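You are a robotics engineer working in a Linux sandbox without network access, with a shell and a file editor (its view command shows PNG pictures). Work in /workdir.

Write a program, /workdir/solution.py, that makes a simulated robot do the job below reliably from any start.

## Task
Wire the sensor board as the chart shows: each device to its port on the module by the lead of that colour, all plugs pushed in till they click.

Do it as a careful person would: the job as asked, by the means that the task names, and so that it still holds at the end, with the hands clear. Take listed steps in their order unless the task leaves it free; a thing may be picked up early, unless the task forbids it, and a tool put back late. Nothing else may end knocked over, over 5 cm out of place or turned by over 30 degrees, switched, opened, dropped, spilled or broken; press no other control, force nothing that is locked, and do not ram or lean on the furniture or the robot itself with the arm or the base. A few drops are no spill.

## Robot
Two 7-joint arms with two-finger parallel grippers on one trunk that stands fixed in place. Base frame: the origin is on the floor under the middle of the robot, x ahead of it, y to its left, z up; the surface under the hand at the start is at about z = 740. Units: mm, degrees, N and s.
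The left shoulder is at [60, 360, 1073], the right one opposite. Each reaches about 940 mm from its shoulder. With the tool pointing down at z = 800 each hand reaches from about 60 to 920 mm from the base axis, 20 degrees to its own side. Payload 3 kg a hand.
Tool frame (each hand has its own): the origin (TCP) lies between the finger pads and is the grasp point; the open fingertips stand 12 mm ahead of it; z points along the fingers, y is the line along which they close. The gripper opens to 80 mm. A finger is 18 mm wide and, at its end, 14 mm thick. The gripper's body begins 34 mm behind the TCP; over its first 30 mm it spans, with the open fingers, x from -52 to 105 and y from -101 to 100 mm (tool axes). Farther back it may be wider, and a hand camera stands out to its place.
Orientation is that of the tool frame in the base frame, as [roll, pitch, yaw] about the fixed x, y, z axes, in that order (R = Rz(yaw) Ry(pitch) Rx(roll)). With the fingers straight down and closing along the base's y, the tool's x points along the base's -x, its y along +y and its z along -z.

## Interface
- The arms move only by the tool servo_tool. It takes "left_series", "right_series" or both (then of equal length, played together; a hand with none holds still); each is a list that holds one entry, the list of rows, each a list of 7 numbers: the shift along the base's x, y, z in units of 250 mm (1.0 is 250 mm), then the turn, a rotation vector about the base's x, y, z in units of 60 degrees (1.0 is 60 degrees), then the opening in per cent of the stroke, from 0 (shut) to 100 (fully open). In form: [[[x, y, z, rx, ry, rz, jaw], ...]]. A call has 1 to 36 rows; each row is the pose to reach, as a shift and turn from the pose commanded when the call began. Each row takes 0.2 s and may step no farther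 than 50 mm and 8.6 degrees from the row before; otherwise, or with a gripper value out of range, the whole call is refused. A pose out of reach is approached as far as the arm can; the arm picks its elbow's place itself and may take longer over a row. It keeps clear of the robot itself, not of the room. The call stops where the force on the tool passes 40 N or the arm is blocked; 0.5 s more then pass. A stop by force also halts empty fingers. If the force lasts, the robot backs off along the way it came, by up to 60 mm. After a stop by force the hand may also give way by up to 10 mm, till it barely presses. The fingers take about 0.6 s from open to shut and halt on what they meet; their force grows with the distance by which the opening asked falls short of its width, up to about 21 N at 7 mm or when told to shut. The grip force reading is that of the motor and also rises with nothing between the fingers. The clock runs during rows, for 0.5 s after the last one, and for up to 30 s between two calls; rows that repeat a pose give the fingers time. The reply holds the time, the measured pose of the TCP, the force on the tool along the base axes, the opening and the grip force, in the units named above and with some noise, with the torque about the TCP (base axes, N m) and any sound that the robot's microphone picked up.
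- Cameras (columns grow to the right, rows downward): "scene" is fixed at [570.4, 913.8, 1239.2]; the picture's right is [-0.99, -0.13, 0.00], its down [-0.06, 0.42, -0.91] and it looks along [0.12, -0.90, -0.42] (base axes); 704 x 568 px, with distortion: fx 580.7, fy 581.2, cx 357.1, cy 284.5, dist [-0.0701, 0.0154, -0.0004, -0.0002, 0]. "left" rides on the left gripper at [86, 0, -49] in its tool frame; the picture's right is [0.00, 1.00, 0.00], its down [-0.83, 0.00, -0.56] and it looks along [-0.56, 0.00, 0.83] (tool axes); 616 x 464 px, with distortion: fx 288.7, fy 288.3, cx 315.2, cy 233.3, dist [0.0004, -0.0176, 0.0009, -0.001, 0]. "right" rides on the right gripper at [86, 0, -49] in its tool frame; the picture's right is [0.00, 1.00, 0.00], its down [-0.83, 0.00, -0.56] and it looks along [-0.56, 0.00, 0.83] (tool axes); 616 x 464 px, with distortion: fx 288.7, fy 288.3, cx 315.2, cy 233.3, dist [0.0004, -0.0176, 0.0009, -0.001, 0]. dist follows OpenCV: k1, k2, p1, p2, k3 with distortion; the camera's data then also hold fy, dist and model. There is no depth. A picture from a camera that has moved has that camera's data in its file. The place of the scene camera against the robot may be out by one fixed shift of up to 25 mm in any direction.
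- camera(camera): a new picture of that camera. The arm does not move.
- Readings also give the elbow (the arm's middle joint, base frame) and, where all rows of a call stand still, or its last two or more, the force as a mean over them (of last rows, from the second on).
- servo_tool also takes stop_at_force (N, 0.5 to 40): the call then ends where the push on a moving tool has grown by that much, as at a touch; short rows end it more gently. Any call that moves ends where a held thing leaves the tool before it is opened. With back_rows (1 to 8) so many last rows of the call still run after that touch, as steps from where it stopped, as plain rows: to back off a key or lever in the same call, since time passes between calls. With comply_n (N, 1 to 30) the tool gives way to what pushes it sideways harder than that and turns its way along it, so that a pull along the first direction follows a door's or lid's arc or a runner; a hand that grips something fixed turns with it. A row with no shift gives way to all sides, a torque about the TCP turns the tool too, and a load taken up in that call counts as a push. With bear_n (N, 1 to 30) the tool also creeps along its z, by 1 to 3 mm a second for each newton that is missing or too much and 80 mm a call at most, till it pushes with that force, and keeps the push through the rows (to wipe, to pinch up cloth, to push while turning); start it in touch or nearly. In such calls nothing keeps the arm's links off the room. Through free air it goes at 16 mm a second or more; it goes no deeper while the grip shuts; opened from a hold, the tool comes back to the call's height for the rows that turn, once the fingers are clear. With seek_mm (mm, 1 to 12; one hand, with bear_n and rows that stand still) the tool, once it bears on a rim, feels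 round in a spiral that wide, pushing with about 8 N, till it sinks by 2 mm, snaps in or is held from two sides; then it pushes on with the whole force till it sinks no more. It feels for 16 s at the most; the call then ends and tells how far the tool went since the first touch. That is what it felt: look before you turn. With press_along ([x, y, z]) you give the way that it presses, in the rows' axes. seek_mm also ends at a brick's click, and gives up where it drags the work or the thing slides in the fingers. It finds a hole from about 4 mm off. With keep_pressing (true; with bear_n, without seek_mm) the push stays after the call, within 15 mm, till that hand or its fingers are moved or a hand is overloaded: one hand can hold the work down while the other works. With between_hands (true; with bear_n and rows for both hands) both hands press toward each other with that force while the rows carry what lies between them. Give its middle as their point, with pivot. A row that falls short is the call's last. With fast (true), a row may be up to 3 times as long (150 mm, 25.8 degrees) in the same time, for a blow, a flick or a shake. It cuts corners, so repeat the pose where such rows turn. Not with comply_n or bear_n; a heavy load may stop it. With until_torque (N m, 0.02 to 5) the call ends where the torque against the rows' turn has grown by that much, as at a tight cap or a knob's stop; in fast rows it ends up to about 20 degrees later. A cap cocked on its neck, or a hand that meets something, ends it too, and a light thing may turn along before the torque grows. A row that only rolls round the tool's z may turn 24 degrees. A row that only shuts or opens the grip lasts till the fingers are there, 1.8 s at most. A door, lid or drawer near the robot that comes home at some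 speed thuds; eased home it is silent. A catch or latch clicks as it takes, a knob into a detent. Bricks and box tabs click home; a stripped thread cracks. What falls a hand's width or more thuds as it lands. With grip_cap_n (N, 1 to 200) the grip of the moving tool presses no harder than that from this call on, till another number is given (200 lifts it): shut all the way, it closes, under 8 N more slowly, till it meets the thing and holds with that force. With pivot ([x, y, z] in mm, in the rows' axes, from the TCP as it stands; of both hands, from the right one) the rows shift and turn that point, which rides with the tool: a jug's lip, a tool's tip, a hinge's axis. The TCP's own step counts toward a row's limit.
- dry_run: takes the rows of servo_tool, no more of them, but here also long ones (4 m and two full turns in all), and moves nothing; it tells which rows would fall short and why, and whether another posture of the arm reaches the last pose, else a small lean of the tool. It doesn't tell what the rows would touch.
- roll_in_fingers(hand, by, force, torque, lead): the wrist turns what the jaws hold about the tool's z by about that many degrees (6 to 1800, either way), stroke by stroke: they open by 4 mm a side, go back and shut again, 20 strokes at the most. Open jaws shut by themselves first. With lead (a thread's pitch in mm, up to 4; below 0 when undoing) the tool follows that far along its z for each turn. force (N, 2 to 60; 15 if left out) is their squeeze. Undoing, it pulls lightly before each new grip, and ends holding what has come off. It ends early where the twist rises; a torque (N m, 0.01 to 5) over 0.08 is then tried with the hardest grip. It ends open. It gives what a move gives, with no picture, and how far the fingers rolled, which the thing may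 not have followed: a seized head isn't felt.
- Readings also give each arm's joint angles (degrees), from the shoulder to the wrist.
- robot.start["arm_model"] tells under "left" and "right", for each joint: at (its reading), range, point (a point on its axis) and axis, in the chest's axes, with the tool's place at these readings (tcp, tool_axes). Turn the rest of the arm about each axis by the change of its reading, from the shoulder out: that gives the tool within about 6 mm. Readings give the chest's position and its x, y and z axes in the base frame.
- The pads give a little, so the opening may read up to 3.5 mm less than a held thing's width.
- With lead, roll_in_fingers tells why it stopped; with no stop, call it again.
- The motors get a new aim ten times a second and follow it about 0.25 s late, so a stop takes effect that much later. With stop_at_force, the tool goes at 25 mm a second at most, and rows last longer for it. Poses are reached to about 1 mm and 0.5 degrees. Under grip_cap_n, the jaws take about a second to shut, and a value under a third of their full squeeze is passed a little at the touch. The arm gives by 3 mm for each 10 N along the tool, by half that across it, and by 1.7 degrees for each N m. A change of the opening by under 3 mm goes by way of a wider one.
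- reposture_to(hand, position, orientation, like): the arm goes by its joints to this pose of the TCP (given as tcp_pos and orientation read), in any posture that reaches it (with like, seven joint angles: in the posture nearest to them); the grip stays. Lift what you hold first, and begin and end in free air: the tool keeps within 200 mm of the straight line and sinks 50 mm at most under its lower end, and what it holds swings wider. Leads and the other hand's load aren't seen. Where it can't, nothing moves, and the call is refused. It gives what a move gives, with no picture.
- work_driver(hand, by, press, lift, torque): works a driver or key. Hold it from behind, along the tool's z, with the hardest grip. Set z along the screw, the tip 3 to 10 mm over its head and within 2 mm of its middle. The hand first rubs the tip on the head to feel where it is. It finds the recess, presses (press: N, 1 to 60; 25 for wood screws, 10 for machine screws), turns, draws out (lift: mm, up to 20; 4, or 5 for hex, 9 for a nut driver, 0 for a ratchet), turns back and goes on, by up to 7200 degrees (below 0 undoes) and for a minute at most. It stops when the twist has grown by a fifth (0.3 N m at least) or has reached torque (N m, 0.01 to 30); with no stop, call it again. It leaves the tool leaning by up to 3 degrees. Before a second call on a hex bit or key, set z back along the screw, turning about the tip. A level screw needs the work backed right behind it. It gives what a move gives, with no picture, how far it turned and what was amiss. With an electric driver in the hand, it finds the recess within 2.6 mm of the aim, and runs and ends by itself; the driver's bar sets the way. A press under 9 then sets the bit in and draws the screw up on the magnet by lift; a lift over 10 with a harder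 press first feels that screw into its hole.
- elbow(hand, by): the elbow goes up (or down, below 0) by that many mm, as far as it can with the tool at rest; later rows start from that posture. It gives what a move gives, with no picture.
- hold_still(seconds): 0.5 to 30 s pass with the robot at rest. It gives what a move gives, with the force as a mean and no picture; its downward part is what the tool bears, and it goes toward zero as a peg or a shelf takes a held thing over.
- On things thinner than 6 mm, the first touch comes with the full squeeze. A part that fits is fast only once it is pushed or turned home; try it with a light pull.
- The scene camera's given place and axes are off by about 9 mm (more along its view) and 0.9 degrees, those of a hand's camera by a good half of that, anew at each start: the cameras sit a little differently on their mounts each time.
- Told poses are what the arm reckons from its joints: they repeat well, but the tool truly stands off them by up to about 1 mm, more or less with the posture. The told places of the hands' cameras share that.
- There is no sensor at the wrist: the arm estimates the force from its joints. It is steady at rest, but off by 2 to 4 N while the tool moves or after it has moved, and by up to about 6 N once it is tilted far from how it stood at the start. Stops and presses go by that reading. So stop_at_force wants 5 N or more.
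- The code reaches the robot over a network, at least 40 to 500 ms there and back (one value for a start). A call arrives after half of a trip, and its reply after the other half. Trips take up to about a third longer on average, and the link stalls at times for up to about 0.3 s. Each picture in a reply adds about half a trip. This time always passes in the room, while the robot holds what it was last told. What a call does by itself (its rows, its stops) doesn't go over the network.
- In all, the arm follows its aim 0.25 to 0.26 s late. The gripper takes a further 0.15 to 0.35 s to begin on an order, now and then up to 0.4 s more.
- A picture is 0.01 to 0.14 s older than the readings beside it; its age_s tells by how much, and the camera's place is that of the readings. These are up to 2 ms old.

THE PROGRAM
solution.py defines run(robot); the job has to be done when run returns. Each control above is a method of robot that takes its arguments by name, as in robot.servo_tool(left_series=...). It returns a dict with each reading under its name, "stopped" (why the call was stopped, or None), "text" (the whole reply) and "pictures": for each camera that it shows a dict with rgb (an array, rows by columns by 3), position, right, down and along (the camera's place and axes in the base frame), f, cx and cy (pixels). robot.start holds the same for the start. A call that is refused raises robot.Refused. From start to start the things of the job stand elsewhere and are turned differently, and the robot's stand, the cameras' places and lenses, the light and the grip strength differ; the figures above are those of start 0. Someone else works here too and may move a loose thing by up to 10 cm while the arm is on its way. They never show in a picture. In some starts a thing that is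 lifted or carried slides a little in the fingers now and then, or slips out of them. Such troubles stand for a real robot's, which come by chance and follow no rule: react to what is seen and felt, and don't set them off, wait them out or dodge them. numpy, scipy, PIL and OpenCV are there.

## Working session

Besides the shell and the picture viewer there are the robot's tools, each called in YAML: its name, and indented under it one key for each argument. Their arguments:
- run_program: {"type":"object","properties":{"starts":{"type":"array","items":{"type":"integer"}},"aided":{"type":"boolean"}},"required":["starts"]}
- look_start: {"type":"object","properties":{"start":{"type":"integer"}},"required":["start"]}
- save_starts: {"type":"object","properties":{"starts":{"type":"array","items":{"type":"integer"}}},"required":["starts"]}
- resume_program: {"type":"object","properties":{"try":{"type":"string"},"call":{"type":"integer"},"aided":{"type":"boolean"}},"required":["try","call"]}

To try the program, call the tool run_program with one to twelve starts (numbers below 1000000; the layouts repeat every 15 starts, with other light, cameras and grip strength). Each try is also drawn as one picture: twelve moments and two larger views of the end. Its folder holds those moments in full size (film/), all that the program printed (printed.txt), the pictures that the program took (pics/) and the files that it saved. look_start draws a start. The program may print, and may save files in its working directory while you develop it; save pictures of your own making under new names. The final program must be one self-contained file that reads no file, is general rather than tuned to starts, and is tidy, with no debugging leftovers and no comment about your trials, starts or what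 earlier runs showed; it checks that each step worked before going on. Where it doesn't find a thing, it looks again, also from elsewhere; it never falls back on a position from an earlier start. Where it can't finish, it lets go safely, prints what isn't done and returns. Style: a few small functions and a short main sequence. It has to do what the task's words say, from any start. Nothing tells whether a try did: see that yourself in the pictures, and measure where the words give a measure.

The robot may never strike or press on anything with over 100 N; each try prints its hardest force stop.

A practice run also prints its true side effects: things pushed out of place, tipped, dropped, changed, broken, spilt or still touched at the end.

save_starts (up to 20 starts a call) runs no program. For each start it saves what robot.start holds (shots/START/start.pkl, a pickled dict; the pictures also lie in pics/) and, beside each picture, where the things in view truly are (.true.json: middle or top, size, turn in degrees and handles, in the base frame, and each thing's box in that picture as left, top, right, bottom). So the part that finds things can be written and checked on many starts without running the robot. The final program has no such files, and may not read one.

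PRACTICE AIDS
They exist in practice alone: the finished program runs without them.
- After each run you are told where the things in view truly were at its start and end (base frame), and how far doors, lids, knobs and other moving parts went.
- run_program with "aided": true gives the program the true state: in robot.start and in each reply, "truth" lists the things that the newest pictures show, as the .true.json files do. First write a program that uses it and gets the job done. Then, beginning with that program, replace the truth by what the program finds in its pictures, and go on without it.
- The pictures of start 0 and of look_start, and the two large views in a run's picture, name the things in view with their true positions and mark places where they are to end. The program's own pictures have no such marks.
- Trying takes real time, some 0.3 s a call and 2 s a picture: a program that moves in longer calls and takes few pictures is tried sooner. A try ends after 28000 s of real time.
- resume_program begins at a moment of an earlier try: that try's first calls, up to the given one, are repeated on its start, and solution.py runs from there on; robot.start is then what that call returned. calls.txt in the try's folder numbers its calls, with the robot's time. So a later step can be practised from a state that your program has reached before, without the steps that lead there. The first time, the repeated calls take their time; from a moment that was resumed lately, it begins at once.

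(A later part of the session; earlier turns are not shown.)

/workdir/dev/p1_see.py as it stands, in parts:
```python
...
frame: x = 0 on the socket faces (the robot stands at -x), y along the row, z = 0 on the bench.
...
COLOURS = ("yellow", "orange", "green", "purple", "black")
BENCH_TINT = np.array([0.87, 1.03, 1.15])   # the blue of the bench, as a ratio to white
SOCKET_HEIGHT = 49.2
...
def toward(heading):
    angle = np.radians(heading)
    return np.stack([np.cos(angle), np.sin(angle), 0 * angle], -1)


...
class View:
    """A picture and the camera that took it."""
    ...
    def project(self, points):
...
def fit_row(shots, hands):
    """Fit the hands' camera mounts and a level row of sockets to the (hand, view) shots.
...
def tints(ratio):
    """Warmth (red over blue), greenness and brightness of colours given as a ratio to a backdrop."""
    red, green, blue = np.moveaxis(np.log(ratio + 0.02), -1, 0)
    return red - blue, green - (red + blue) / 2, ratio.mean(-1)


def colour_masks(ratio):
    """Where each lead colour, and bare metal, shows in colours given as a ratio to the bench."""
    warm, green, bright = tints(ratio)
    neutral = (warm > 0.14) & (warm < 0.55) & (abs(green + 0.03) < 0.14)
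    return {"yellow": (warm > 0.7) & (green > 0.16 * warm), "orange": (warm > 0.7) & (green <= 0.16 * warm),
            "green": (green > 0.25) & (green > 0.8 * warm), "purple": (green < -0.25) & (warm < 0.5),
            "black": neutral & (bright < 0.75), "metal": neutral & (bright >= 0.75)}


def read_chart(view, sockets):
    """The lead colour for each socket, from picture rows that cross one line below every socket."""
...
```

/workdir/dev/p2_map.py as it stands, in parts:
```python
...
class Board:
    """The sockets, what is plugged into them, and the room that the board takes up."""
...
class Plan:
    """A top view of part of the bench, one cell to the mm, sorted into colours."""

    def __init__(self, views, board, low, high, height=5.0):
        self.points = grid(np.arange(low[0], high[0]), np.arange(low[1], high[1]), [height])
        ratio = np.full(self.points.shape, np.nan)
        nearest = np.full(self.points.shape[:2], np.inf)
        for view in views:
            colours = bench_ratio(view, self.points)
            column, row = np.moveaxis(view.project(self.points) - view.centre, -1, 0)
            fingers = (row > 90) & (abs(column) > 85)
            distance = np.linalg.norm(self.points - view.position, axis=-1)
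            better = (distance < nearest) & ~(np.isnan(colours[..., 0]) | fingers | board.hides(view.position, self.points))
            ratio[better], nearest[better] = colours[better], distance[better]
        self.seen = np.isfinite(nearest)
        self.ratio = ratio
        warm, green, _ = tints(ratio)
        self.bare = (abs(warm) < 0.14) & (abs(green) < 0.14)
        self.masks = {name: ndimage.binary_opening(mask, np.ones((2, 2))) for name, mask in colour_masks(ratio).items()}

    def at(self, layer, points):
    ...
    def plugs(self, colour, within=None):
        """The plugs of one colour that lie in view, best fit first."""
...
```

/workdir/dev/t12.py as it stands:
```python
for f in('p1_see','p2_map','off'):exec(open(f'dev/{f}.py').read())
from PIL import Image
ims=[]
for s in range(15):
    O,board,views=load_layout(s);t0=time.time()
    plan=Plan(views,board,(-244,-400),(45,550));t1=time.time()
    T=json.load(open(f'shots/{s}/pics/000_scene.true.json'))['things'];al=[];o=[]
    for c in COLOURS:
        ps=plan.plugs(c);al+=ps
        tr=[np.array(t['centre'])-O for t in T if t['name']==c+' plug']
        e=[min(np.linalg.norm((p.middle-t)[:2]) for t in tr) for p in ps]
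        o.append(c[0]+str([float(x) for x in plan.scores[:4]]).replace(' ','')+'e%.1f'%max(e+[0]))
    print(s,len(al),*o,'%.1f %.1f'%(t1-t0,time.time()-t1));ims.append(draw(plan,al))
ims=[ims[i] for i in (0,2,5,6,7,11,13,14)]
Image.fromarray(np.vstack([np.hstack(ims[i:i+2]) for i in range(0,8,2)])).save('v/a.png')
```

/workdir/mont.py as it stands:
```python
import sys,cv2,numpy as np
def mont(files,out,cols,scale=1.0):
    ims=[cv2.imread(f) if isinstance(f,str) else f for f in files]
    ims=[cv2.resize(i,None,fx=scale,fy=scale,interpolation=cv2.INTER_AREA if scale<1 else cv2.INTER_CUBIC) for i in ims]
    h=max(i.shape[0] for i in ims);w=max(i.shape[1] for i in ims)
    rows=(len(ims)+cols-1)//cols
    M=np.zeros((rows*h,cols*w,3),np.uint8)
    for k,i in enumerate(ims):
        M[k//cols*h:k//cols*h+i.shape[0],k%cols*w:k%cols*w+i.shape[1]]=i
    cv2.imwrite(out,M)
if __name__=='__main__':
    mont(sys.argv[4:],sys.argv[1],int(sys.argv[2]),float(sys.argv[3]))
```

View /workdir/v/a.png

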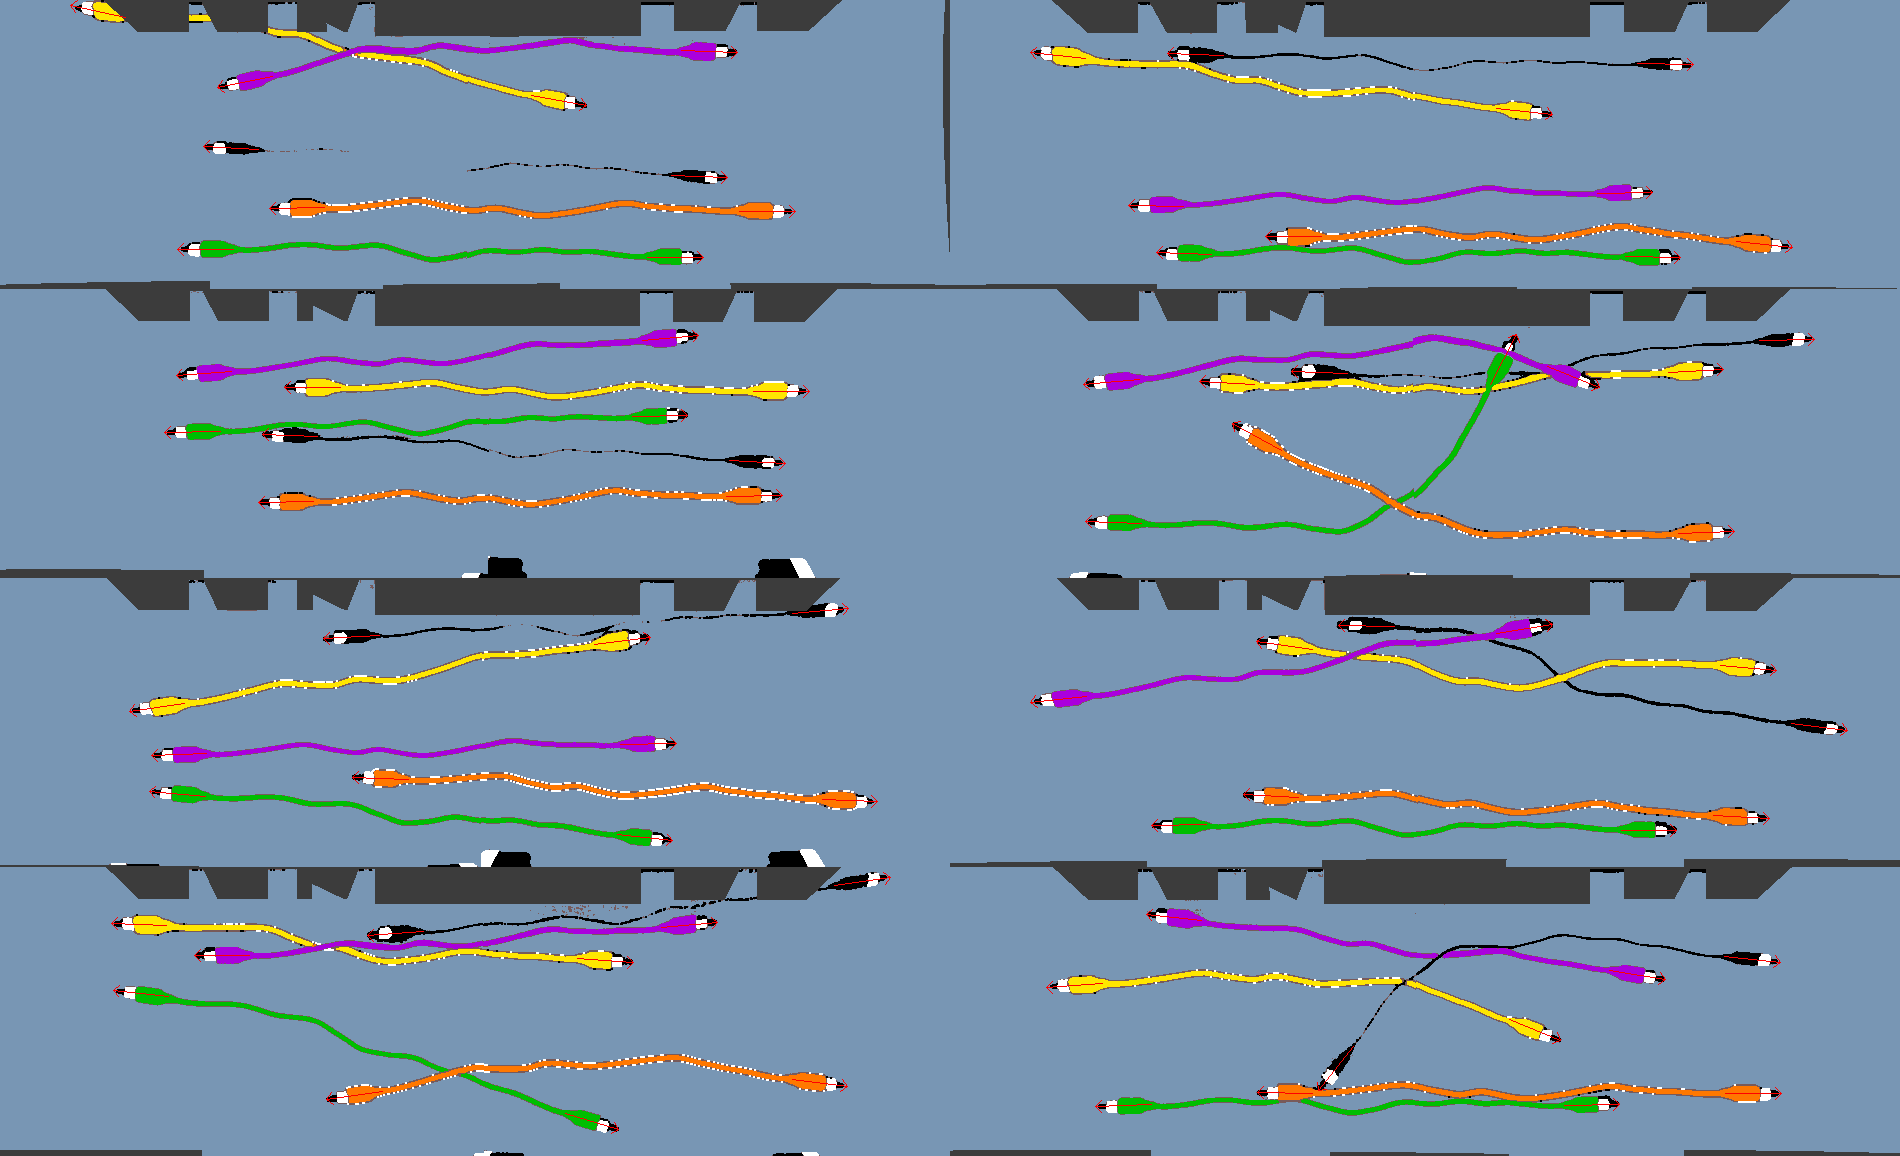

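```bash
cd /workdir && python3 - <<'E'
s=open('dev/p2_map.py').read()
s=s.replace("""            column, row = np.moveaxis(view.project(self.points) - view.centre, -1, 0)
            fingers = (row > 90) & (abs(column) > 85)
""","""            fingers = view.project(self.points)[..., 1] > view.centre[1] + 72
""")
s=s.replace("""        warm, green, _ = tints(ratio)
        self.bare = (abs(warm) < 0.14) & (abs(green) < 0.14)
        self.masks = {name: ndimage.binary_opening(mask, np.ones((2, 2))) for name, mask in colour_masks(ratio).items()}
""","""        warm, green, bright = tints(ratio)
        masks = colour_masks(ratio)
        coloured = ndimage.binary_dilation(np.any([masks[c] for c in COLOURS if c != "black"], 0), iterations=2)
        smooth = ndimage.gaussian_filter(np.nan_to_num(bright), 0.8)
        masks["black"] |= (smooth < 0.72 * ndimage.grey_closing(smooth, 9)) & (warm > 0) & ~coloured
        self.masks = {name: ndimage.binary_opening(mask, np.ones((2, 2))) for name, mask in masks.items()}
        self.bare = (abs(warm) < 0.14) & (abs(green) < 0.14) & ~self.masks["black"]
""")
s=s.replace("height=5.0","height=8.0")
open('dev/p2_map.py','w').write(s)
E
python3 dev/t12.py | cut -c1-150 | head -8
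cat > dev/p3_hand.py <<'E'


# ---------------------------------------------------------------- the hands

TILT = 32.0       # lean of the fingers toward a held plug's nose; the camera then looks straight down
SAFE = 135.0      # height at which a hand clears the devices and the leads


def tool_axes(heading, tilt):
    """Fingers pointing down and leaning by `tilt` toward `heading`, with the camera on that side."""
    return Rotation.from_euler("yz", [-tilt, heading], degrees=True).as_matrix() @ np.diag([1.0, -1.0, -1.0])


class Hand:
    """One arm with its gripper and camera, commanded in the board's frame."""

    def __init__(self, robot, name):
        self.robot, self.name, self.side = robot, name, 1 if name == "left" else -1
        self.origin, self.frame = np.array([760.0, 0.0, 740.0]), np.eye(3)
        self.mount, self.opening, self.reply = np.zeros(6), 80.0, robot.start

    @property
    def position(self):
        return (np.array(self.reply[self.name + "_tcp_pos"]) - self.origin) @ self.frame

    @property
    def axes(self):
        return self.frame.T @ Rotation.from_euler("xyz", self.reply[self.name + "_orientation"], degrees=True).as_matrix()

    @property
    def heading(self):
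        return self.unwrap(np.degrees(np.arctan2(self.axes[0, 1], -self.axes[1, 1])))

    @property
    def gap(self):
        return self.reply[self.name + "_finger_gap"]

    def unwrap(self, heading):
        """The same heading within the half turn to either side of this hand's outward direction."""
        return (heading - 90 * self.side + 180) % 360 - 180 + 90 * self.side

    def rows(self, position, heading, tilt, count):
        start, goal = np.array([self.heading, np.degrees(np.arcsin(self.axes[2, 0]))]), np.array([heading, tilt])
        rows = []
        for share in np.arange(1, count + 1) / count:
            turn = Rotation.from_matrix(tool_axes(*(start + share * (goal - start))) @ self.axes.T).as_rotvec(degrees=True)
            rows.append([*self.frame @ (position - self.position) * share / 250, *self.frame @ turn / 60, self.opening / 0.8])
        return np.array(rows).tolist()

    def steps(self, position, heading, tilt, pace):
        turn = np.hypot(heading - self.heading, tilt - np.degrees(np.arcsin(self.axes[2, 0])))
        return int(min(36, 1 + max(np.linalg.norm(position - self.position) / pace, turn / 7)))

    def servo(self, rows, **options):
        self.reply = self.robot.servo_tool(**{self.name + "_series": [rows]}, **options)
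        return not self.reply["stopped"]

    def move(self, position, heading=None, tilt=TILT, pace=40, **options):
        """Go straight to a pose, `pace` mm to the row; True if nothing stopped the hand."""
        pose = np.array(position, float), self.heading if heading is None else heading, tilt
        return self.servo(self.rows(*pose, self.steps(*pose, pace)), **options)

    def stay(self, count=1, **options):
        return self.servo([[0.0] * 6 + [self.opening / 0.8]] * count, **options)

    def grip(self, opening):
        self.opening = opening
        self.stay()

    def travel(self, position, heading, tilt=TILT):
        """Go to a pose by way of the safe height."""
        if self.position[2] < SAFE - 10:
            self.move([*self.position[:2], SAFE], tilt=np.degrees(np.arcsin(self.axes[2, 0])))
        if position[2] < SAFE - 10:
            self.move([*position[:2], SAFE], heading, tilt)
        return self.move(position, heading, tilt)

    def look(self):
        picture = self.robot.camera(camera=self.name)["pictures"][self.name]
        return View(picture, self.origin, self.frame, self.mount)

    def park(self, y=330):
        self.opening = 80.0
        self.travel([-205, 80 + self.side * y, 220], self.side * 0)


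def settle_frame(hands, sockets):
    """Put the hands' frame on the row of sockets and return the sockets in that frame."""
    skew, face = np.polyfit(sockets[:, 1], sockets[:, 0], 1)
    shift = np.array([face, 0, sockets[0, 2] - SOCKET_HEIGHT])
    turn = Rotation.from_euler("z", -np.arctan(skew)).as_matrix()
    for hand in hands:
        hand.origin, hand.frame = hand.origin + hand.frame @ shift, hand.frame @ turn
    return (sockets - shift) @ turn


def survey(hands):
    """Find the sockets, calibrate both hand cameras on them and read the chart."""
    shots = []
    for hand in hands[::-1]:
        side, mine = hand.side, []
        y = 70 + 160 * side
        for x, shift, z, turn, tilt in ((-160, 0, 190, 0, -10), (-60, 0, 190, 0, 10), (-80, 0, 110, 0, -25),
                                        (-90, -90, 120, 40, -15), (-90, 90, 120, -40, -15)):
            hand.move([x, y + side * shift, z], side * (180 + turn), tilt)
            mine.append((hand, hand.look()))
        hand.move([-160, y, 180], side * 90, 20)
        hand.move([-180, y, 130], 0, 38)
        mine.insert(3, (hand, hand.look()))
        fit_row(mine, [hand])
        shots += mine
        if side < 0:
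            hand.move([-180, -300, 220], 0)
    sockets = settle_frame(hands, fit_row(shots, hands))
    left = hands[0]
    left.move([0, 130, 350], 180, -42)
    colours = read_chart(left.look(), sockets)
    return Board(sockets, colours)


def overview(hands, board):
    for hand in hands:
        hand.park(180)
    return Plan([hand.look() for hand in hands], board, (-260, -400), (45, 570))
E
cat > dev/dbg.py <<'E'


# ---- development only
import pickle, time
from PIL import Image
np.set_printoptions(precision=1,suppress=True,linewidth=220)
_F=[];_N=[0]
def log(*a):
    if not _F:_F.append(open('log.txt','w'))
    print(*a,file=_F[0],flush=True)
PAL={'yellow':(255,230,0),'orange':(255,120,0),'green':(0,190,0),'purple':(170,0,220),'black':(0,0,0),'metal':(255,255,255)}
def draw(plan,plugs=(),pts=()):
    im=np.full(plan.points.shape,(120,90,90),np.uint8);im[plan.bare]=(120,150,180);im[~plan.seen]=(60,60,60)
    for k,m in plan.masks.items():im[m]=PAL[k]
    px=lambda p:(int(round(p[1]-plan.points[0,0,1])),int(round(p[0]-plan.points[0,0,0])))
    for p in plugs:cv2.arrowedLine(im,px(p.middle-28*toward(p.heading)),px(p.middle+28*toward(p.heading)),(255,0,0),1,tipLength=.15)
    for p in pts:cv2.circle(im,px(p),1,(0,255,255),-1)
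    return im[::-1,::-1]
def photo(plan):
    return np.nan_to_num(plan.ratio*130*BENCH_TINT).clip(0,255).astype(np.uint8)[::-1,::-1]
def save(im,tag):
    _N[0]+=1;Image.fromarray(im).save('d%03d_%s.png'%(_N[0],tag));log('saved d%03d_%s'%(_N[0],tag))
_servo=Hand.servo
def _logged(self,rows,**o):
    goal=self.position+np.array(rows[-1][:3])@self.frame*250
    ok=_servo(self,rows,**o);r=self.reply;n=self.name
    extra=[l for l in r['text'].split('\n') if not l.startswith(('left','right','t:','chest','stop'))]
    err=np.linalg.norm(goal-self.position)
    log('  %s t%.0f'%(n[0],r['t']),self.position,'h%.0f'%self.heading,'E%.1f'%err,'F',np.round(r[n+'_force']).astype(int),'g%.1f'%self.gap,'q',np.round(r[n+'_joint angles']).astype(int),(r['stopped'] or '')[:70],' '.join(extra)[:150])
    return ok
Hand.servo=_logged
E
cat > dev/x1.py <<'E'
def scene(h,tag):
    save(np.asarray(h.robot.camera(camera='scene')['pictures']['scene']['rgb']),tag)
def down(h,p,hd,op,tilt=TILT):
    h.opening=op;h.travel([*p[:2],60],hd,tilt);h.move([*p[:2],22],hd,tilt)
    h.move([*p[:2],11],hd,tilt,pace=1,stop_at_force=6)
def pick(h,board,c,plug):
    hd=h.unwrap(plug.heading);h.opening=80
    h.travel([*(plug.middle-42*toward(hd))[:2],110],hd)
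    pl=Plan([h.look()],board,plug.middle-70,plug.middle+70);p=pl.plugs(c)[0];log(plug,p,pl.scores)
    hd=h.unwrap(p.heading);down(h,p.middle-9*toward(hd),hd,28);h.grip(0)
def ov(hands,board,tag):
    plan=overview(hands,board);save(photo(plan),tag);return plan
def run(robot):
    hands=L,R=Hand(robot,'left'),Hand(robot,'right')
    board=survey(hands);log(L.origin,board.sockets[:,1],board.colours)
    plan=ov(hands,board,'start')
    R.park()
    # rake purple near its left plug
    L.opening=0;L.travel([-90,255,100],0,45);L.move([-60,255,50],0,45);L.move([-15,255,22],0,45,pace=15)
    L.move([-15,255,10],0,45,pace=1,stop_at_force=6);z=L.position[2]+1
    L.move([-95,255,z],0,45,pace=8);scene(L,'rake')
    plan=ov(hands,board,'raked');R.park()
    # hang green
    a=max(plan.plugs('green'),key=lambda p:p.middle[1]);pick(L,board,'green',a)
    L.move([-190,380,150],90,pace=20);L.move([-140,480,350],90,pace=20);scene(L,'hang1')
    L.move([-140,500,480],90,pace=15);scene(L,'hang2');L.move([-140,500,520],90,pace=15);scene(L,'hang3')
    L.move([-140,480,520],0,pace=15);scene(L,'hang4')
    L.move([-120,440,440],0,pace=15);scene(L,'lay1')
    L.move([-120,300,300],0,pace=15);scene(L,'lay2')
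    L.move([-120,150,120],0,pace=15);scene(L,'lay3')
    s=board.sockets[3]
    L.move(s+[-70,0,7.8],0,pace=15);L.move(s+[-46,0,7.8],0,pace=10)
    L.stay(4,bear_n=15,seek_mm=5,press_along=[1,0,0]);scene(L,'in')
    L.move(L.position+[-3,0,0],pace=1);L.move(L.position+[-6,0,0],pace=1);L.move(L.position+[3,0,0],pace=1)
    L.grip(28);L.move(L.position+[-30,0,50])
    plan=ov(hands,board,'one')
E
cat dev/p1_see.py dev/p2_map.py dev/p3_hand.py dev/dbg.py dev/x1.py > solution.py
```

```text
0 10 y[2.4,2.29,2.07]e5.8 o[2.36,2.28,2.28]e3.4 g[2.4,2.32,2.28,2.28]e3.1 p[2.4,2.36,2.22,1.27]e1.1 b[2.36,2.36,2.31,0.95]e1.9 0.6 0.9
1 9 y[2.4,2.32,2.25,1.21]e2.5 o[2.36,2.36,2.28]e1.6 g[2.28,2.28,1.02,1.01]e5.8 p[2.4,2.32,2.28,1.48]e3.9 b[2.4,2.4,2.32,1.53]e3.2 0.5 1.0
2 10 y[2.4,2.23,2.23,2.2]e4.5 o[2.4,2.28,2.24,1.73]e4.7 g[2.36,2.36,2.36,2.24]e1.6 p[2.4,2.4,2.36,2.36]e1.9 b[2.4,2.36,2.28,2.28]e1.8 0.5 1.0
3 9 y[2.32,2.28,2.09,1.37]e3.5 o[2.36,2.28,2.17]e2.3 g[2.32,2.2,1.06]e0.5 p[2.36,2.32,2.32,2.32]e2.5 b[2.38,2.28,2.28,0.85]e2.7 0.5 0.9
4 8 y[2.36,2.28,2.28,1.37]e2.0 o[2.4,2.28,2.24,1.16]e5.5 g[]e0.0 p[2.4,2.36,2.28,1.28]e3.1 b[2.4,2.32,2.32,1.17]e2.5 0.5 0.9
5 10 y[2.4,2.32,2.21]e1.9 o[2.4,2.4,2.33,2.33]e1.0 g[2.4,2.36,2.28,1.98]e1.5 p[2.36,2.36,2.36,2.12]e1.4 b[2.36,2.32,2.32,1.81]e0.6 0.5 1.0
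6 10 y[2.29,2.28,1.31,1.27]e2.2 o[2.4,2.28,1.93]e2.9 g[2.28,2.28,2.06,1.23]e3.3 p[2.4,2.28,1.89,1.32]e3.0 b[2.4,2.28,2.13,1.85]e2.7 0.5 1.0
7 10 y[2.36,2.28,2.12,2.09]e3.9 o[2.4,2.28,2.23]e4.6 g[2.36,2.32,2.32,2.32]e2.7 p[2.32,2.28,2.28,2.28]e3.1 b[2.4,2.17,2.1,1.72]e4.0 0.5 1.0
```

run_program:
  starts: [0]

```text
start 0: the program ran to its end; ended at 150 s after 85 calls; force stops 0; side effects: none; picture: runs/009_start0/film.png
truly, at the start (base frame, mm): yellow lead middle [762.0, 215.0, 743.0]; yellow plug middle [797.0, 444.0, 747.0], turned 158.0 degrees; yellow plug middle [708.0, -11.0, 747.0], turned 155.0 degrees; green lead middle [557.0, 108.0, 743.0]; green plug middle [560.0, 340.0, 747.0], turned 166.0 degrees; green plug middle [553.0, -124.0, 747.0], turned 165.0 degrees; purple lead middle [758.0, 74.0, 744.0]; purple plug middle [727.0, 304.0, 747.0], turned 13.0 degrees; purple plug middle [756.0, -158.0, 747.0], turned 179.0 degrees; orange lead middle [601.0, 20.0, 743.0]; orange plug middle [601.0, 252.0, 747.0], turned 155.0 degrees; orange plug middle [599.0, -213.0, 747.0], turned 167.0 degrees; black lead middle [647.0, 84.0, 743.0]; black plug middle [660.0, 316.0, 747.0], turned 164.0 degrees; black plug middle [633.0, -148.0, 747.0], turned 162.0 degrees
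truly, at the end (base frame, mm): yellow lead middle [760.0, 216.0, 743.0]; yellow plug middle [797.0, 445.0, 748.0], turned 79.0 degrees; yellow plug middle [708.0, -11.0, 748.0], turned 142.0 degrees; green lead middle [552.0, 156.0, 705.0]; green plug middle [741.0, 150.0, 789.0], turned -49.0 degrees; green plug middle [481.0, 158.0, 513.0], turned -146.0 degrees; purple lead middle [722.0, 79.0, 746.0]; purple plug middle [669.0, 305.0, 747.0], turned 9.0 degrees; purple plug middle [761.0, -150.0, 748.0], turned -174.0 degrees; orange lead middle [599.0, 23.0, 743.0]; orange plug middle [596.0, 255.0, 747.0], turned 158.0 degrees; orange plug middle [599.0, -210.0, 748.0], turned 157.0 degrees; black lead middle [646.0, 84.0, 743.0]; black plug middle [651.0, 317.0, 747.0], turned 159.0 degrees; black plug middle [633.0, -148.0, 748.0], turned 148.0 degrees; thumb nut middle [610.0, -495.0, 753.0], turned -90.0 degrees
```

```bash
cd /workdir && cd runs/009_start0 && tail -n +17 log.txt | cut -c1-200 && python3 ../../mont.py ../../v/a.png 4 0.68 d002* d004* d005* d006* d007* d008* d009* d010* d011* && python3 ../../mont.py ../../v/b.png 1 1 d001* d003* d012*
```

```text
[764.8   0.  740.1] [ 374.6  302.3  230.1  148.9  106.9   64.8  -19.1  -61.  -145.7 -220.3] ('yellow', 'green', 'purple', 'green', 'yellow', 'orange', 'purple', 'black', 'orange', 'black')
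  l t58 [-205.9  260.2  220. ] h-0 E0.9 F [-1  0  0] g79.9 q [ -13   -1   16  148  -60    2 -117]  
  r t60 [-205.3  -99.9  220.5] h0 E0.6 F [ 3 -3  1] g79.9 q [  5   6  20 136 -62  17 -99]  
saved d001_start
  r t63 [-204.8 -250.2  219.9] h0 E0.2 F [ 3 -2 -2] g79.9 q [  -6   -1   10  148  -60    2 -117]  
  l t65 [-89.3 254.9 134.7] h0 E0.7 F [-1  2  2] g0.0 q [ -18   29   24  117 -132   14  -53]  
  l t66 [-90.1 254.4 100.9] h0 E1.1 F [1 0 2] g0.0 q [ -18   33   25  116 -137   18  -49]  
  l t67 [-60.5 255.2  49.6] h-0 E0.7 F [0 0 3] g0.0 q [ -17   44   24  108 -140   20  -50]  
  l t69 [-14.7 256.   21.1] h-0 E1.3 F [1 1 4] g0.0 q [ -14   53   22   96 -137   16  -55]  
  l t72 [-14.5 255.3  15. ] h-0 E5.1 F [-2  0  2] g0.0 q [ -14   54   22   95 -138   17  -54] stopped in row 11 (left hand): the force on the tool changed by as muc 
  l t75 [-94.7 255.1  17.3] h0 E1.3 F [2 0 6] g0.0 q [ -18   44   26  113 -146   25  -43]  
saved d002_rake
  l t77 [-95.3 255.3 134.2] h0 E1.0 F [ 2 -2  0] g79.6 q [ -17   28   24  118 -133   14  -51]  
  l t79 [-204.7  259.8  219.3] h0 E0.7 F [0 0 1] g79.6 q [ -13   -1   16  148  -58    2 -119]  
  r t80 [-205.4  -98.8  220. ] h-0 E1.3 F [ 2 -1  0] g79.9 q [  5   6  20 136 -61  18 -99]  
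saved d003_raked
  r t84 [-204.5 -251.3  219.8] h0 E1.4 F [ 3 -2  1] g79.9 q [  -6   -1   10  148  -59    2 -117]  
  l t87 [-204.3  300.6  135.5] h89 E0.6 F [ 1 -1  0] g79.6 q [ -4  17  19 129 -47  54 -42]  
  l t88 [-204.2  301.5  109.7] h89 E0.6 F [ 2 -2  0] g79.6 q [ -5  21  20 128 -51  53 -38]  
Plug(middle=array([-203.5,  342.9,    8. ]), heading=np.float64(88.9021739130435)) Plug(middle=array([-204.1,  340.9,    8. ]), heading=np.float64(89.35135135135135)) [np.float64(2.4)]
  l t91 [-204.6  301.   134.8] h89 E0.7 F [ 0 -1  0] g27.9 q [ -6  18  21 129 -47  55 -41]  
  l t92 [-204.2  332.2  134.9] h89 E0.3 F [ 0 -1  1] g27.9 q [ -8  16  19 130 -49  53 -43]  
  l t93 [-203.4  331.6   60.4] h90 E0.9 F [2 0 0] g27.9 q [ -6  27  16 128 -57  48 -34]  
  l t94 [-203.7  332.2   22.2] h89 E0.6 F [ 0  1 -1] g27.9 q [ -4  32  14 125 -60  47 -31]  
  l t97 [-204.1  332.1   15.4] h90 E4.4 F [ 0 -1  0] g27.9 q [ -4  33  14 125 -61  46 -30] stopped in row 11 (left hand): the force on the tool changed by as muc 
  l t99 [-204.1  331.4   15.3] h90 E0.7 F [ 1 -1  0] g13.9 q [ -4  33  14 125 -61  46 -30]  
  l t101 [-190.5  380.3  149.6] h90 E0.7 F [ 0  0 -1] g13.9 q [-10  15  16 130 -49  51 -49]  
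  l t104 [-140.   480.2  350.1] h90 E0.2 F [ 1  0 -1] g13.9 q [-16   4  13 114 -37  65 -76]  
saved d004_hang1
  l t108 [-139.3  500.   480.8] h90 E1.1 F [ 0 -1 -2] g13.9 q [-16   1  12 100 -33  79 -87]  
saved d005_hang2
  l t110 [-139.8  500.3  519.3] h90 E0.7 F [ 0  0 -2] g13.9 q [-15   1  12  94 -32  84 -90]  
saved d006_hang3
  l t114 [-139.8  478.9  519.8] h0 E1.2 F [1 1 1] g13.9 q [  -5  -14   -7  118    7   45 -196]  
saved d007_hang4
  l t117 [-120.6  440.9  440.2] h-0 E1.1 F [-2  1  1] g13.9 q [  -3  -10   -5  126    7   33 -193]  
saved d008_lay1
  l t121 [-120.2  299.5  299.9] h-0 E0.6 F [0 3 1] g13.9 q [   0   -1    6  137  -12   12 -164]  
saved d009_lay2
  l t126 [-119.9  150.7  120.7] h-0 E1.0 F [-2  0  1] g13.9 q [ 30  28 -16 122 -70   1 -94]  
saved d010_lay3
  l t128 [-70.1 148.6  56.4] h-0 E0.7 F [-1 -1  0] g13.9 q [ 27  42 -15 109 -68  -1 -94]  
  l t130 [-46.2 148.8  57.5] h0 E0.6 F [-2  0  1] g13.9 q [  21   44   -9  105  -63    3 -101]  
  l t135 [-25.2 149.7  57.4] h0 E21.0 F [-1  0  2] g13.9 q [  16   46   -3  101  -59    7 -109] stopped in row 4 (left hand): it sank and bears again, or is held from the left tool went since the firs
saved d011_in
  l t137 [-25.6 149.6  56.8] h0 E2.7 F [7 1 0] g13.9 q [  18   46   -6  101  -61    4 -105]  
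  l t139 [-33.5 149.7  56.7] h0 E1.9 F [1 3 1] g13.9 q [  19   45   -7  102  -62    4 -103]  
  l t141 [-32.6 149.5  56.8] h0 E2.1 F [-3  2  2] g13.9 q [  19   45   -7  102  -62    4 -104]  
  l t142 [-31.3 149.6  56.9] h0 E1.3 F [0 0 1] g27.9 q [  18   45   -6  102  -61    4 -105]  
  l t144 [-61.5 149.7 106.6] h0 E0.4 F [ 1 -1  1] g27.9 q [  18   35   -5  111  -62    5 -104]  
  l t145 [-60.9 149.7 135.1] h0 E0.6 F [-1  0  1] g79.9 q [  16   31   -2  113  -59    8 -109]  
  l t147 [-205.4  259.8  220. ] h-0 E0.5 F [1 0 0] g79.9 q [  10   -1   -6  148  -58    2 -119]  
  r t149 [-205.2  -98.7  220.5] h-0 E1.4 F [ 1 -1 -1] g79.9 q [  6   6  20 136 -61  18 -99]  
saved d012_one
```

View /workdir/v/a.png

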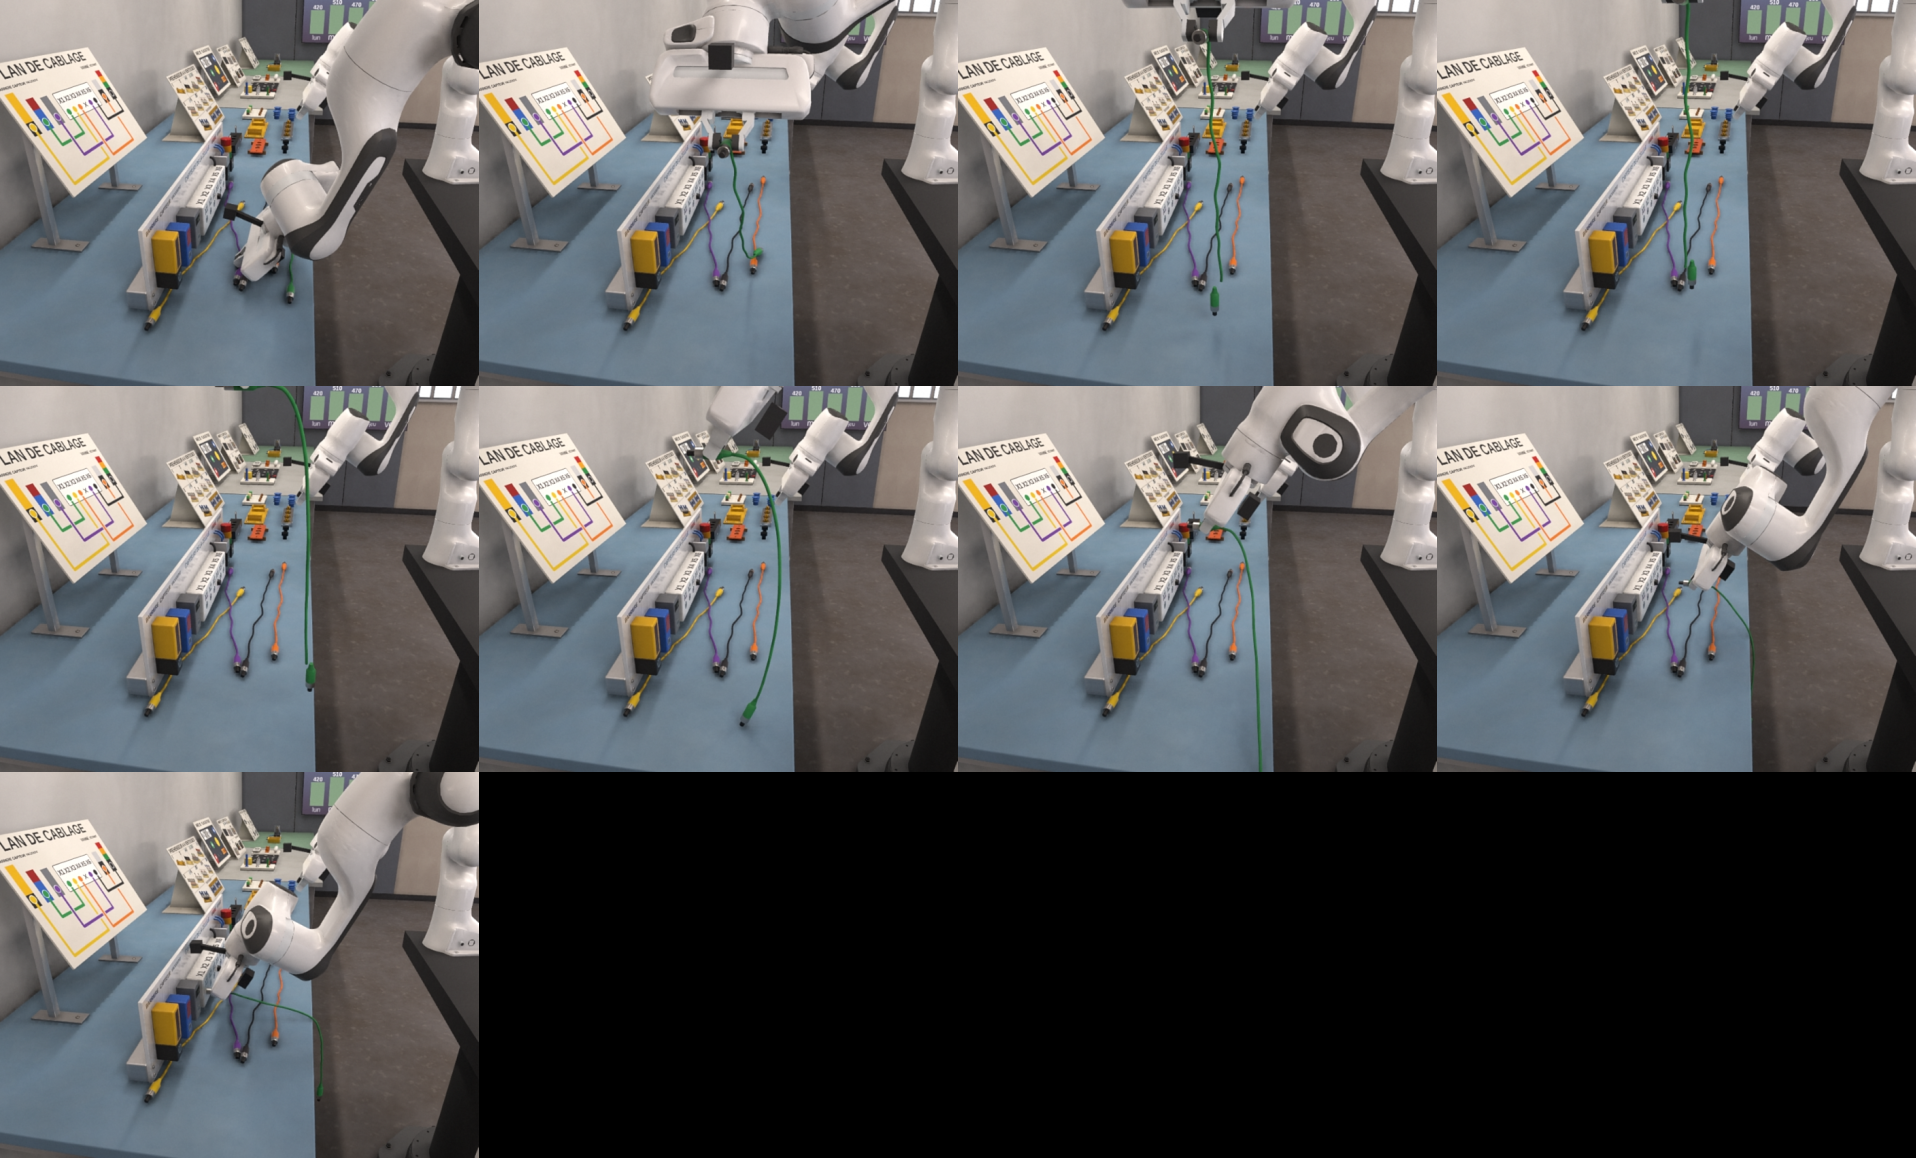

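View /workdir/v/b.png

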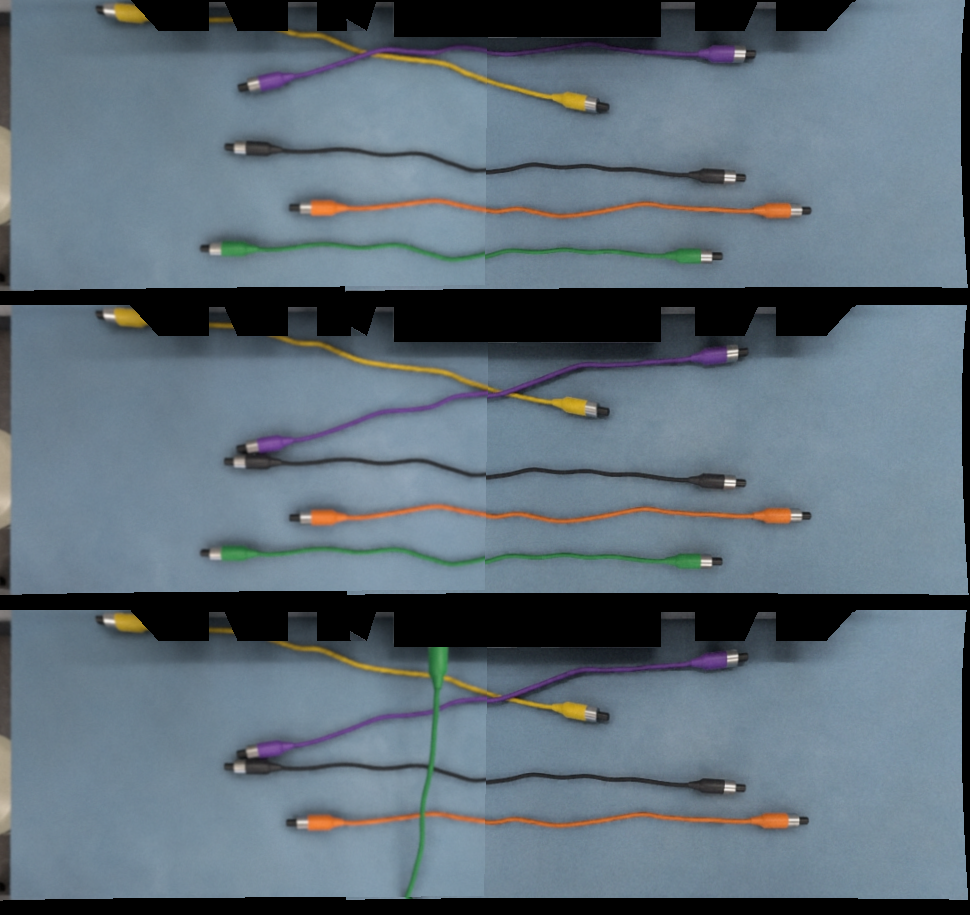

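```bash
cd /workdir && python3 - <<'E'
s=open('dev/dbg.py').read()
s=s.replace("""(r['stopped'] or '')[:70],' '.join(extra)[:150])""","""(r['stopped'] or '').split('): ')[-1][:32],' '.join(l for l in extra if 'heard' in l)[:60])""")
open('dev/dbg.py','w').write(s)
s=open('dev/p3_hand.py').read()
s=s.replace('''def settle_frame(''','''def move_both(hands, poses, pace=25):
    """Move both hands together, each to its (position, heading)."""
    count = max(hand.steps(np.array(position), heading, TILT, pace) for hand, (position, heading) in zip(hands, poses))
    reply = hands[0].robot.servo_tool(**{hand.name + "_series": [hand.rows(np.array(position), heading, TILT, count)]
                                         for hand, (position, heading) in zip(hands, poses)})
    for hand in hands:
        hand.reply = reply
    return not reply["stopped"]


def settle_frame(''')
s=s.replace("self.travel([-205, 80 + self.side * y, 220], self.side * 0)","self.travel([-215, 80 + self.side * y, 235], 0)")
open('dev/p3_hand.py','w').write(s)
E
cat >> dev/dbg.py <<'E'
_both=move_both
def move_both(hands,poses,**k):
    ok=_both(hands,poses,**k);r=hands[0].reply
    log('  both t%.0f'%r['t'],*[str(h.position)+' h%.0f E%.1f g%.1f F%s'%(h.heading,np.linalg.norm(h.position-p[0]),h.gap,np.round(r[h.name+'_force']).astype(int)) for h,p in zip(hands,poses)],(r['stopped'] or '')[:90],' '.join(l for l in r['text'].split('\n') if 'heard' in l)[:60])
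    return ok
def scene(h,tag):
    save(np.asarray(h.robot.camera(camera='scene')['pictures']['scene']['rgb']),tag)
E
cat > dev/x2.py <<'E'
def down(h,p,hd,op,tilt=TILT):
    h.opening=op;h.move([*p[:2],60],hd,tilt);h.move([*p[:2],21],hd,tilt)
    h.move([*p[:2],11],hd,tilt,pace=1,stop_at_force=6)
def pick(h,board,c,plug):
    hd=h.unwrap(plug.heading);h.opening=80
    h.travel([*(plug.middle-42*toward(hd))[:2],125],hd)
    pl=Plan([h.look()],board,plug.middle-70,plug.middle+70);p=pl.plugs(c)[0];save(photo(pl),'close')
    hd=h.unwrap(p.heading);down(h,p.middle-9*toward(hd),hd,28);h.grip(0)
def ov(hands,board,tag):
    plan=overview(hands,board);save(photo(plan),tag);return plan
def wire(hands,board,plan,c):
    L,R=hands;R.park()
    ps=sorted(plan.plugs(c),key=lambda p:-p.middle[1]);ks=[k for k,x in enumerate(board.colours) if x==c]
    for h,p in zip(hands,ps):pick(h,board,c,p)
    move_both(hands,[([-220,h.position[1]-h.side*10,190],h.side*80) for h in hands]);scene(L,'lift')
    y=board.sockets[ks[0],1]
    move_both(hands,[([-180,y,170],0),([-180,y-280,170],-10)])
    for h,k in zip(hands,ks):
        s=board.sockets[k]
        h.move(s+[-90,0,70],0,pace=25)
        h.move(s+[-55,0,7.8],0,pace=15);h.move(s+[-44,0,7.8],0,pace=10)
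        h.stay(4,bear_n=15,seek_mm=5,press_along=[1,0,0])
        h.move(h.position+[-2,0,0],pace=1);h.move(h.position+[2.5,0,0],pace=1)
        h.grip(28);h.move(h.position+[-15,0,60]);h.park();board.filled.add(k)
def run(robot):
    hands=L,R=Hand(robot,'left'),Hand(robot,'right')
    board=survey(hands);log(L.origin,board.sockets[:,1],board.colours)
    plan=ov(hands,board,'start')
    for c in ('green','orange'):
        wire(hands,board,plan,c);plan=ov(hands,board,c);scene(L,c)
    # cable grasp on black near its right plug, carry
    p=min(plan.plugs('black'),key=lambda p:p.middle[1]);L.park()
    ys=p.middle[1]+70;col=plan.masks['black'][:,int(ys+400)];xs=plan.points[col,0,0];x=xs[abs(xs-p.middle[0]).argmin()]
    log('cable',x,ys)
    R.travel([x-35,ys,125],0,32);R.opening=0
    R.move([x+14,ys,60],0);R.move([x+14,ys,21],0);R.move([x+14,ys,11],0,pace=1,stop_at_force=6);z=R.position[2]+1
    R.move([-185,ys,z],0,pace=8,stop_at_force=10);scene(L,'rake')
    plan=ov(hands,board,'raked')
E
cat dev/p1_see.py dev/p2_map.py dev/p3_hand.py dev/dbg.py dev/x2.py > solution.py
```

```text
(no output)
```

run_program:
  starts: [0]

```text
start 0: the program crashed; ended at 216 s after 116 calls; force stops 0; side effects: none; picture: runs/010_start0/film.png
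truly, at the start (base frame, mm): yellow lead middle [762.0, 215.0, 743.0]; yellow plug middle [797.0, 444.0, 747.0], turned 158.0 degrees; yellow plug middle [708.0, -11.0, 747.0], turned 155.0 degrees; green lead middle [557.0, 108.0, 743.0]; green plug middle [560.0, 340.0, 747.0], turned 166.0 degrees; green plug middle [553.0, -124.0, 747.0], turned 165.0 degrees; purple lead middle [758.0, 74.0, 744.0]; purple plug middle [727.0, 304.0, 747.0], turned 13.0 degrees; purple plug middle [756.0, -158.0, 747.0], turned 179.0 degrees; orange lead middle [601.0, 20.0, 743.0]; orange plug middle [601.0, 252.0, 747.0], turned 155.0 degrees; orange plug middle [599.0, -213.0, 747.0], turned 167.0 degrees; black lead middle [647.0, 84.0, 743.0]; black plug middle [660.0, 316.0, 747.0], turned 164.0 degrees; black plug middle [633.0, -148.0, 747.0], turned 162.0 degrees
truly, at the end (base frame, mm): yellow lead middle [762.0, 215.0, 743.0]; yellow plug middle [797.0, 444.0, 747.0], turned 158.0 degrees; yellow plug middle [708.0, -11.0, 747.0], turned 155.0 degrees; green lead middle [677.0, 161.0, 767.0]; green plug middle [747.0, 301.0, 790.0], turned -102.0 degrees; green plug middle [747.0, 149.0, 790.0], turned 72.0 degrees; purple lead middle [758.0, 74.0, 744.0]; purple plug middle [727.0, 304.0, 747.0], turned 13.0 degrees; purple plug middle [756.0, -158.0, 747.0], turned 179.0 degrees; orange lead middle [645.0, -28.0, 757.0]; orange plug middle [747.0, 66.0, 790.0], turned -76.0 degrees; orange plug middle [747.0, -146.0, 789.0], turned 168.0 degrees; black lead middle [647.0, 84.0, 743.0]; black plug middle [660.0, 316.0, 747.0], turned 163.0 degrees; black plug middle [633.0, -148.0, 747.0], turned 158.0 degrees
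Traceback (most recent call last):
  File "solution.py", line 492, in run
    ys=p.middle[1]+70;col=plan.masks['black'][:,int(ys+400)];xs=plan.points[col,0,0];x=xs[abs(xs-p.middle[0]).argmin()]
                          ~~~~~~~~~~~~~~~~~~~^^^^^^^^^^^^^^^
IndexError: index 1037 is out of bounds for axis 1 with size 970
```

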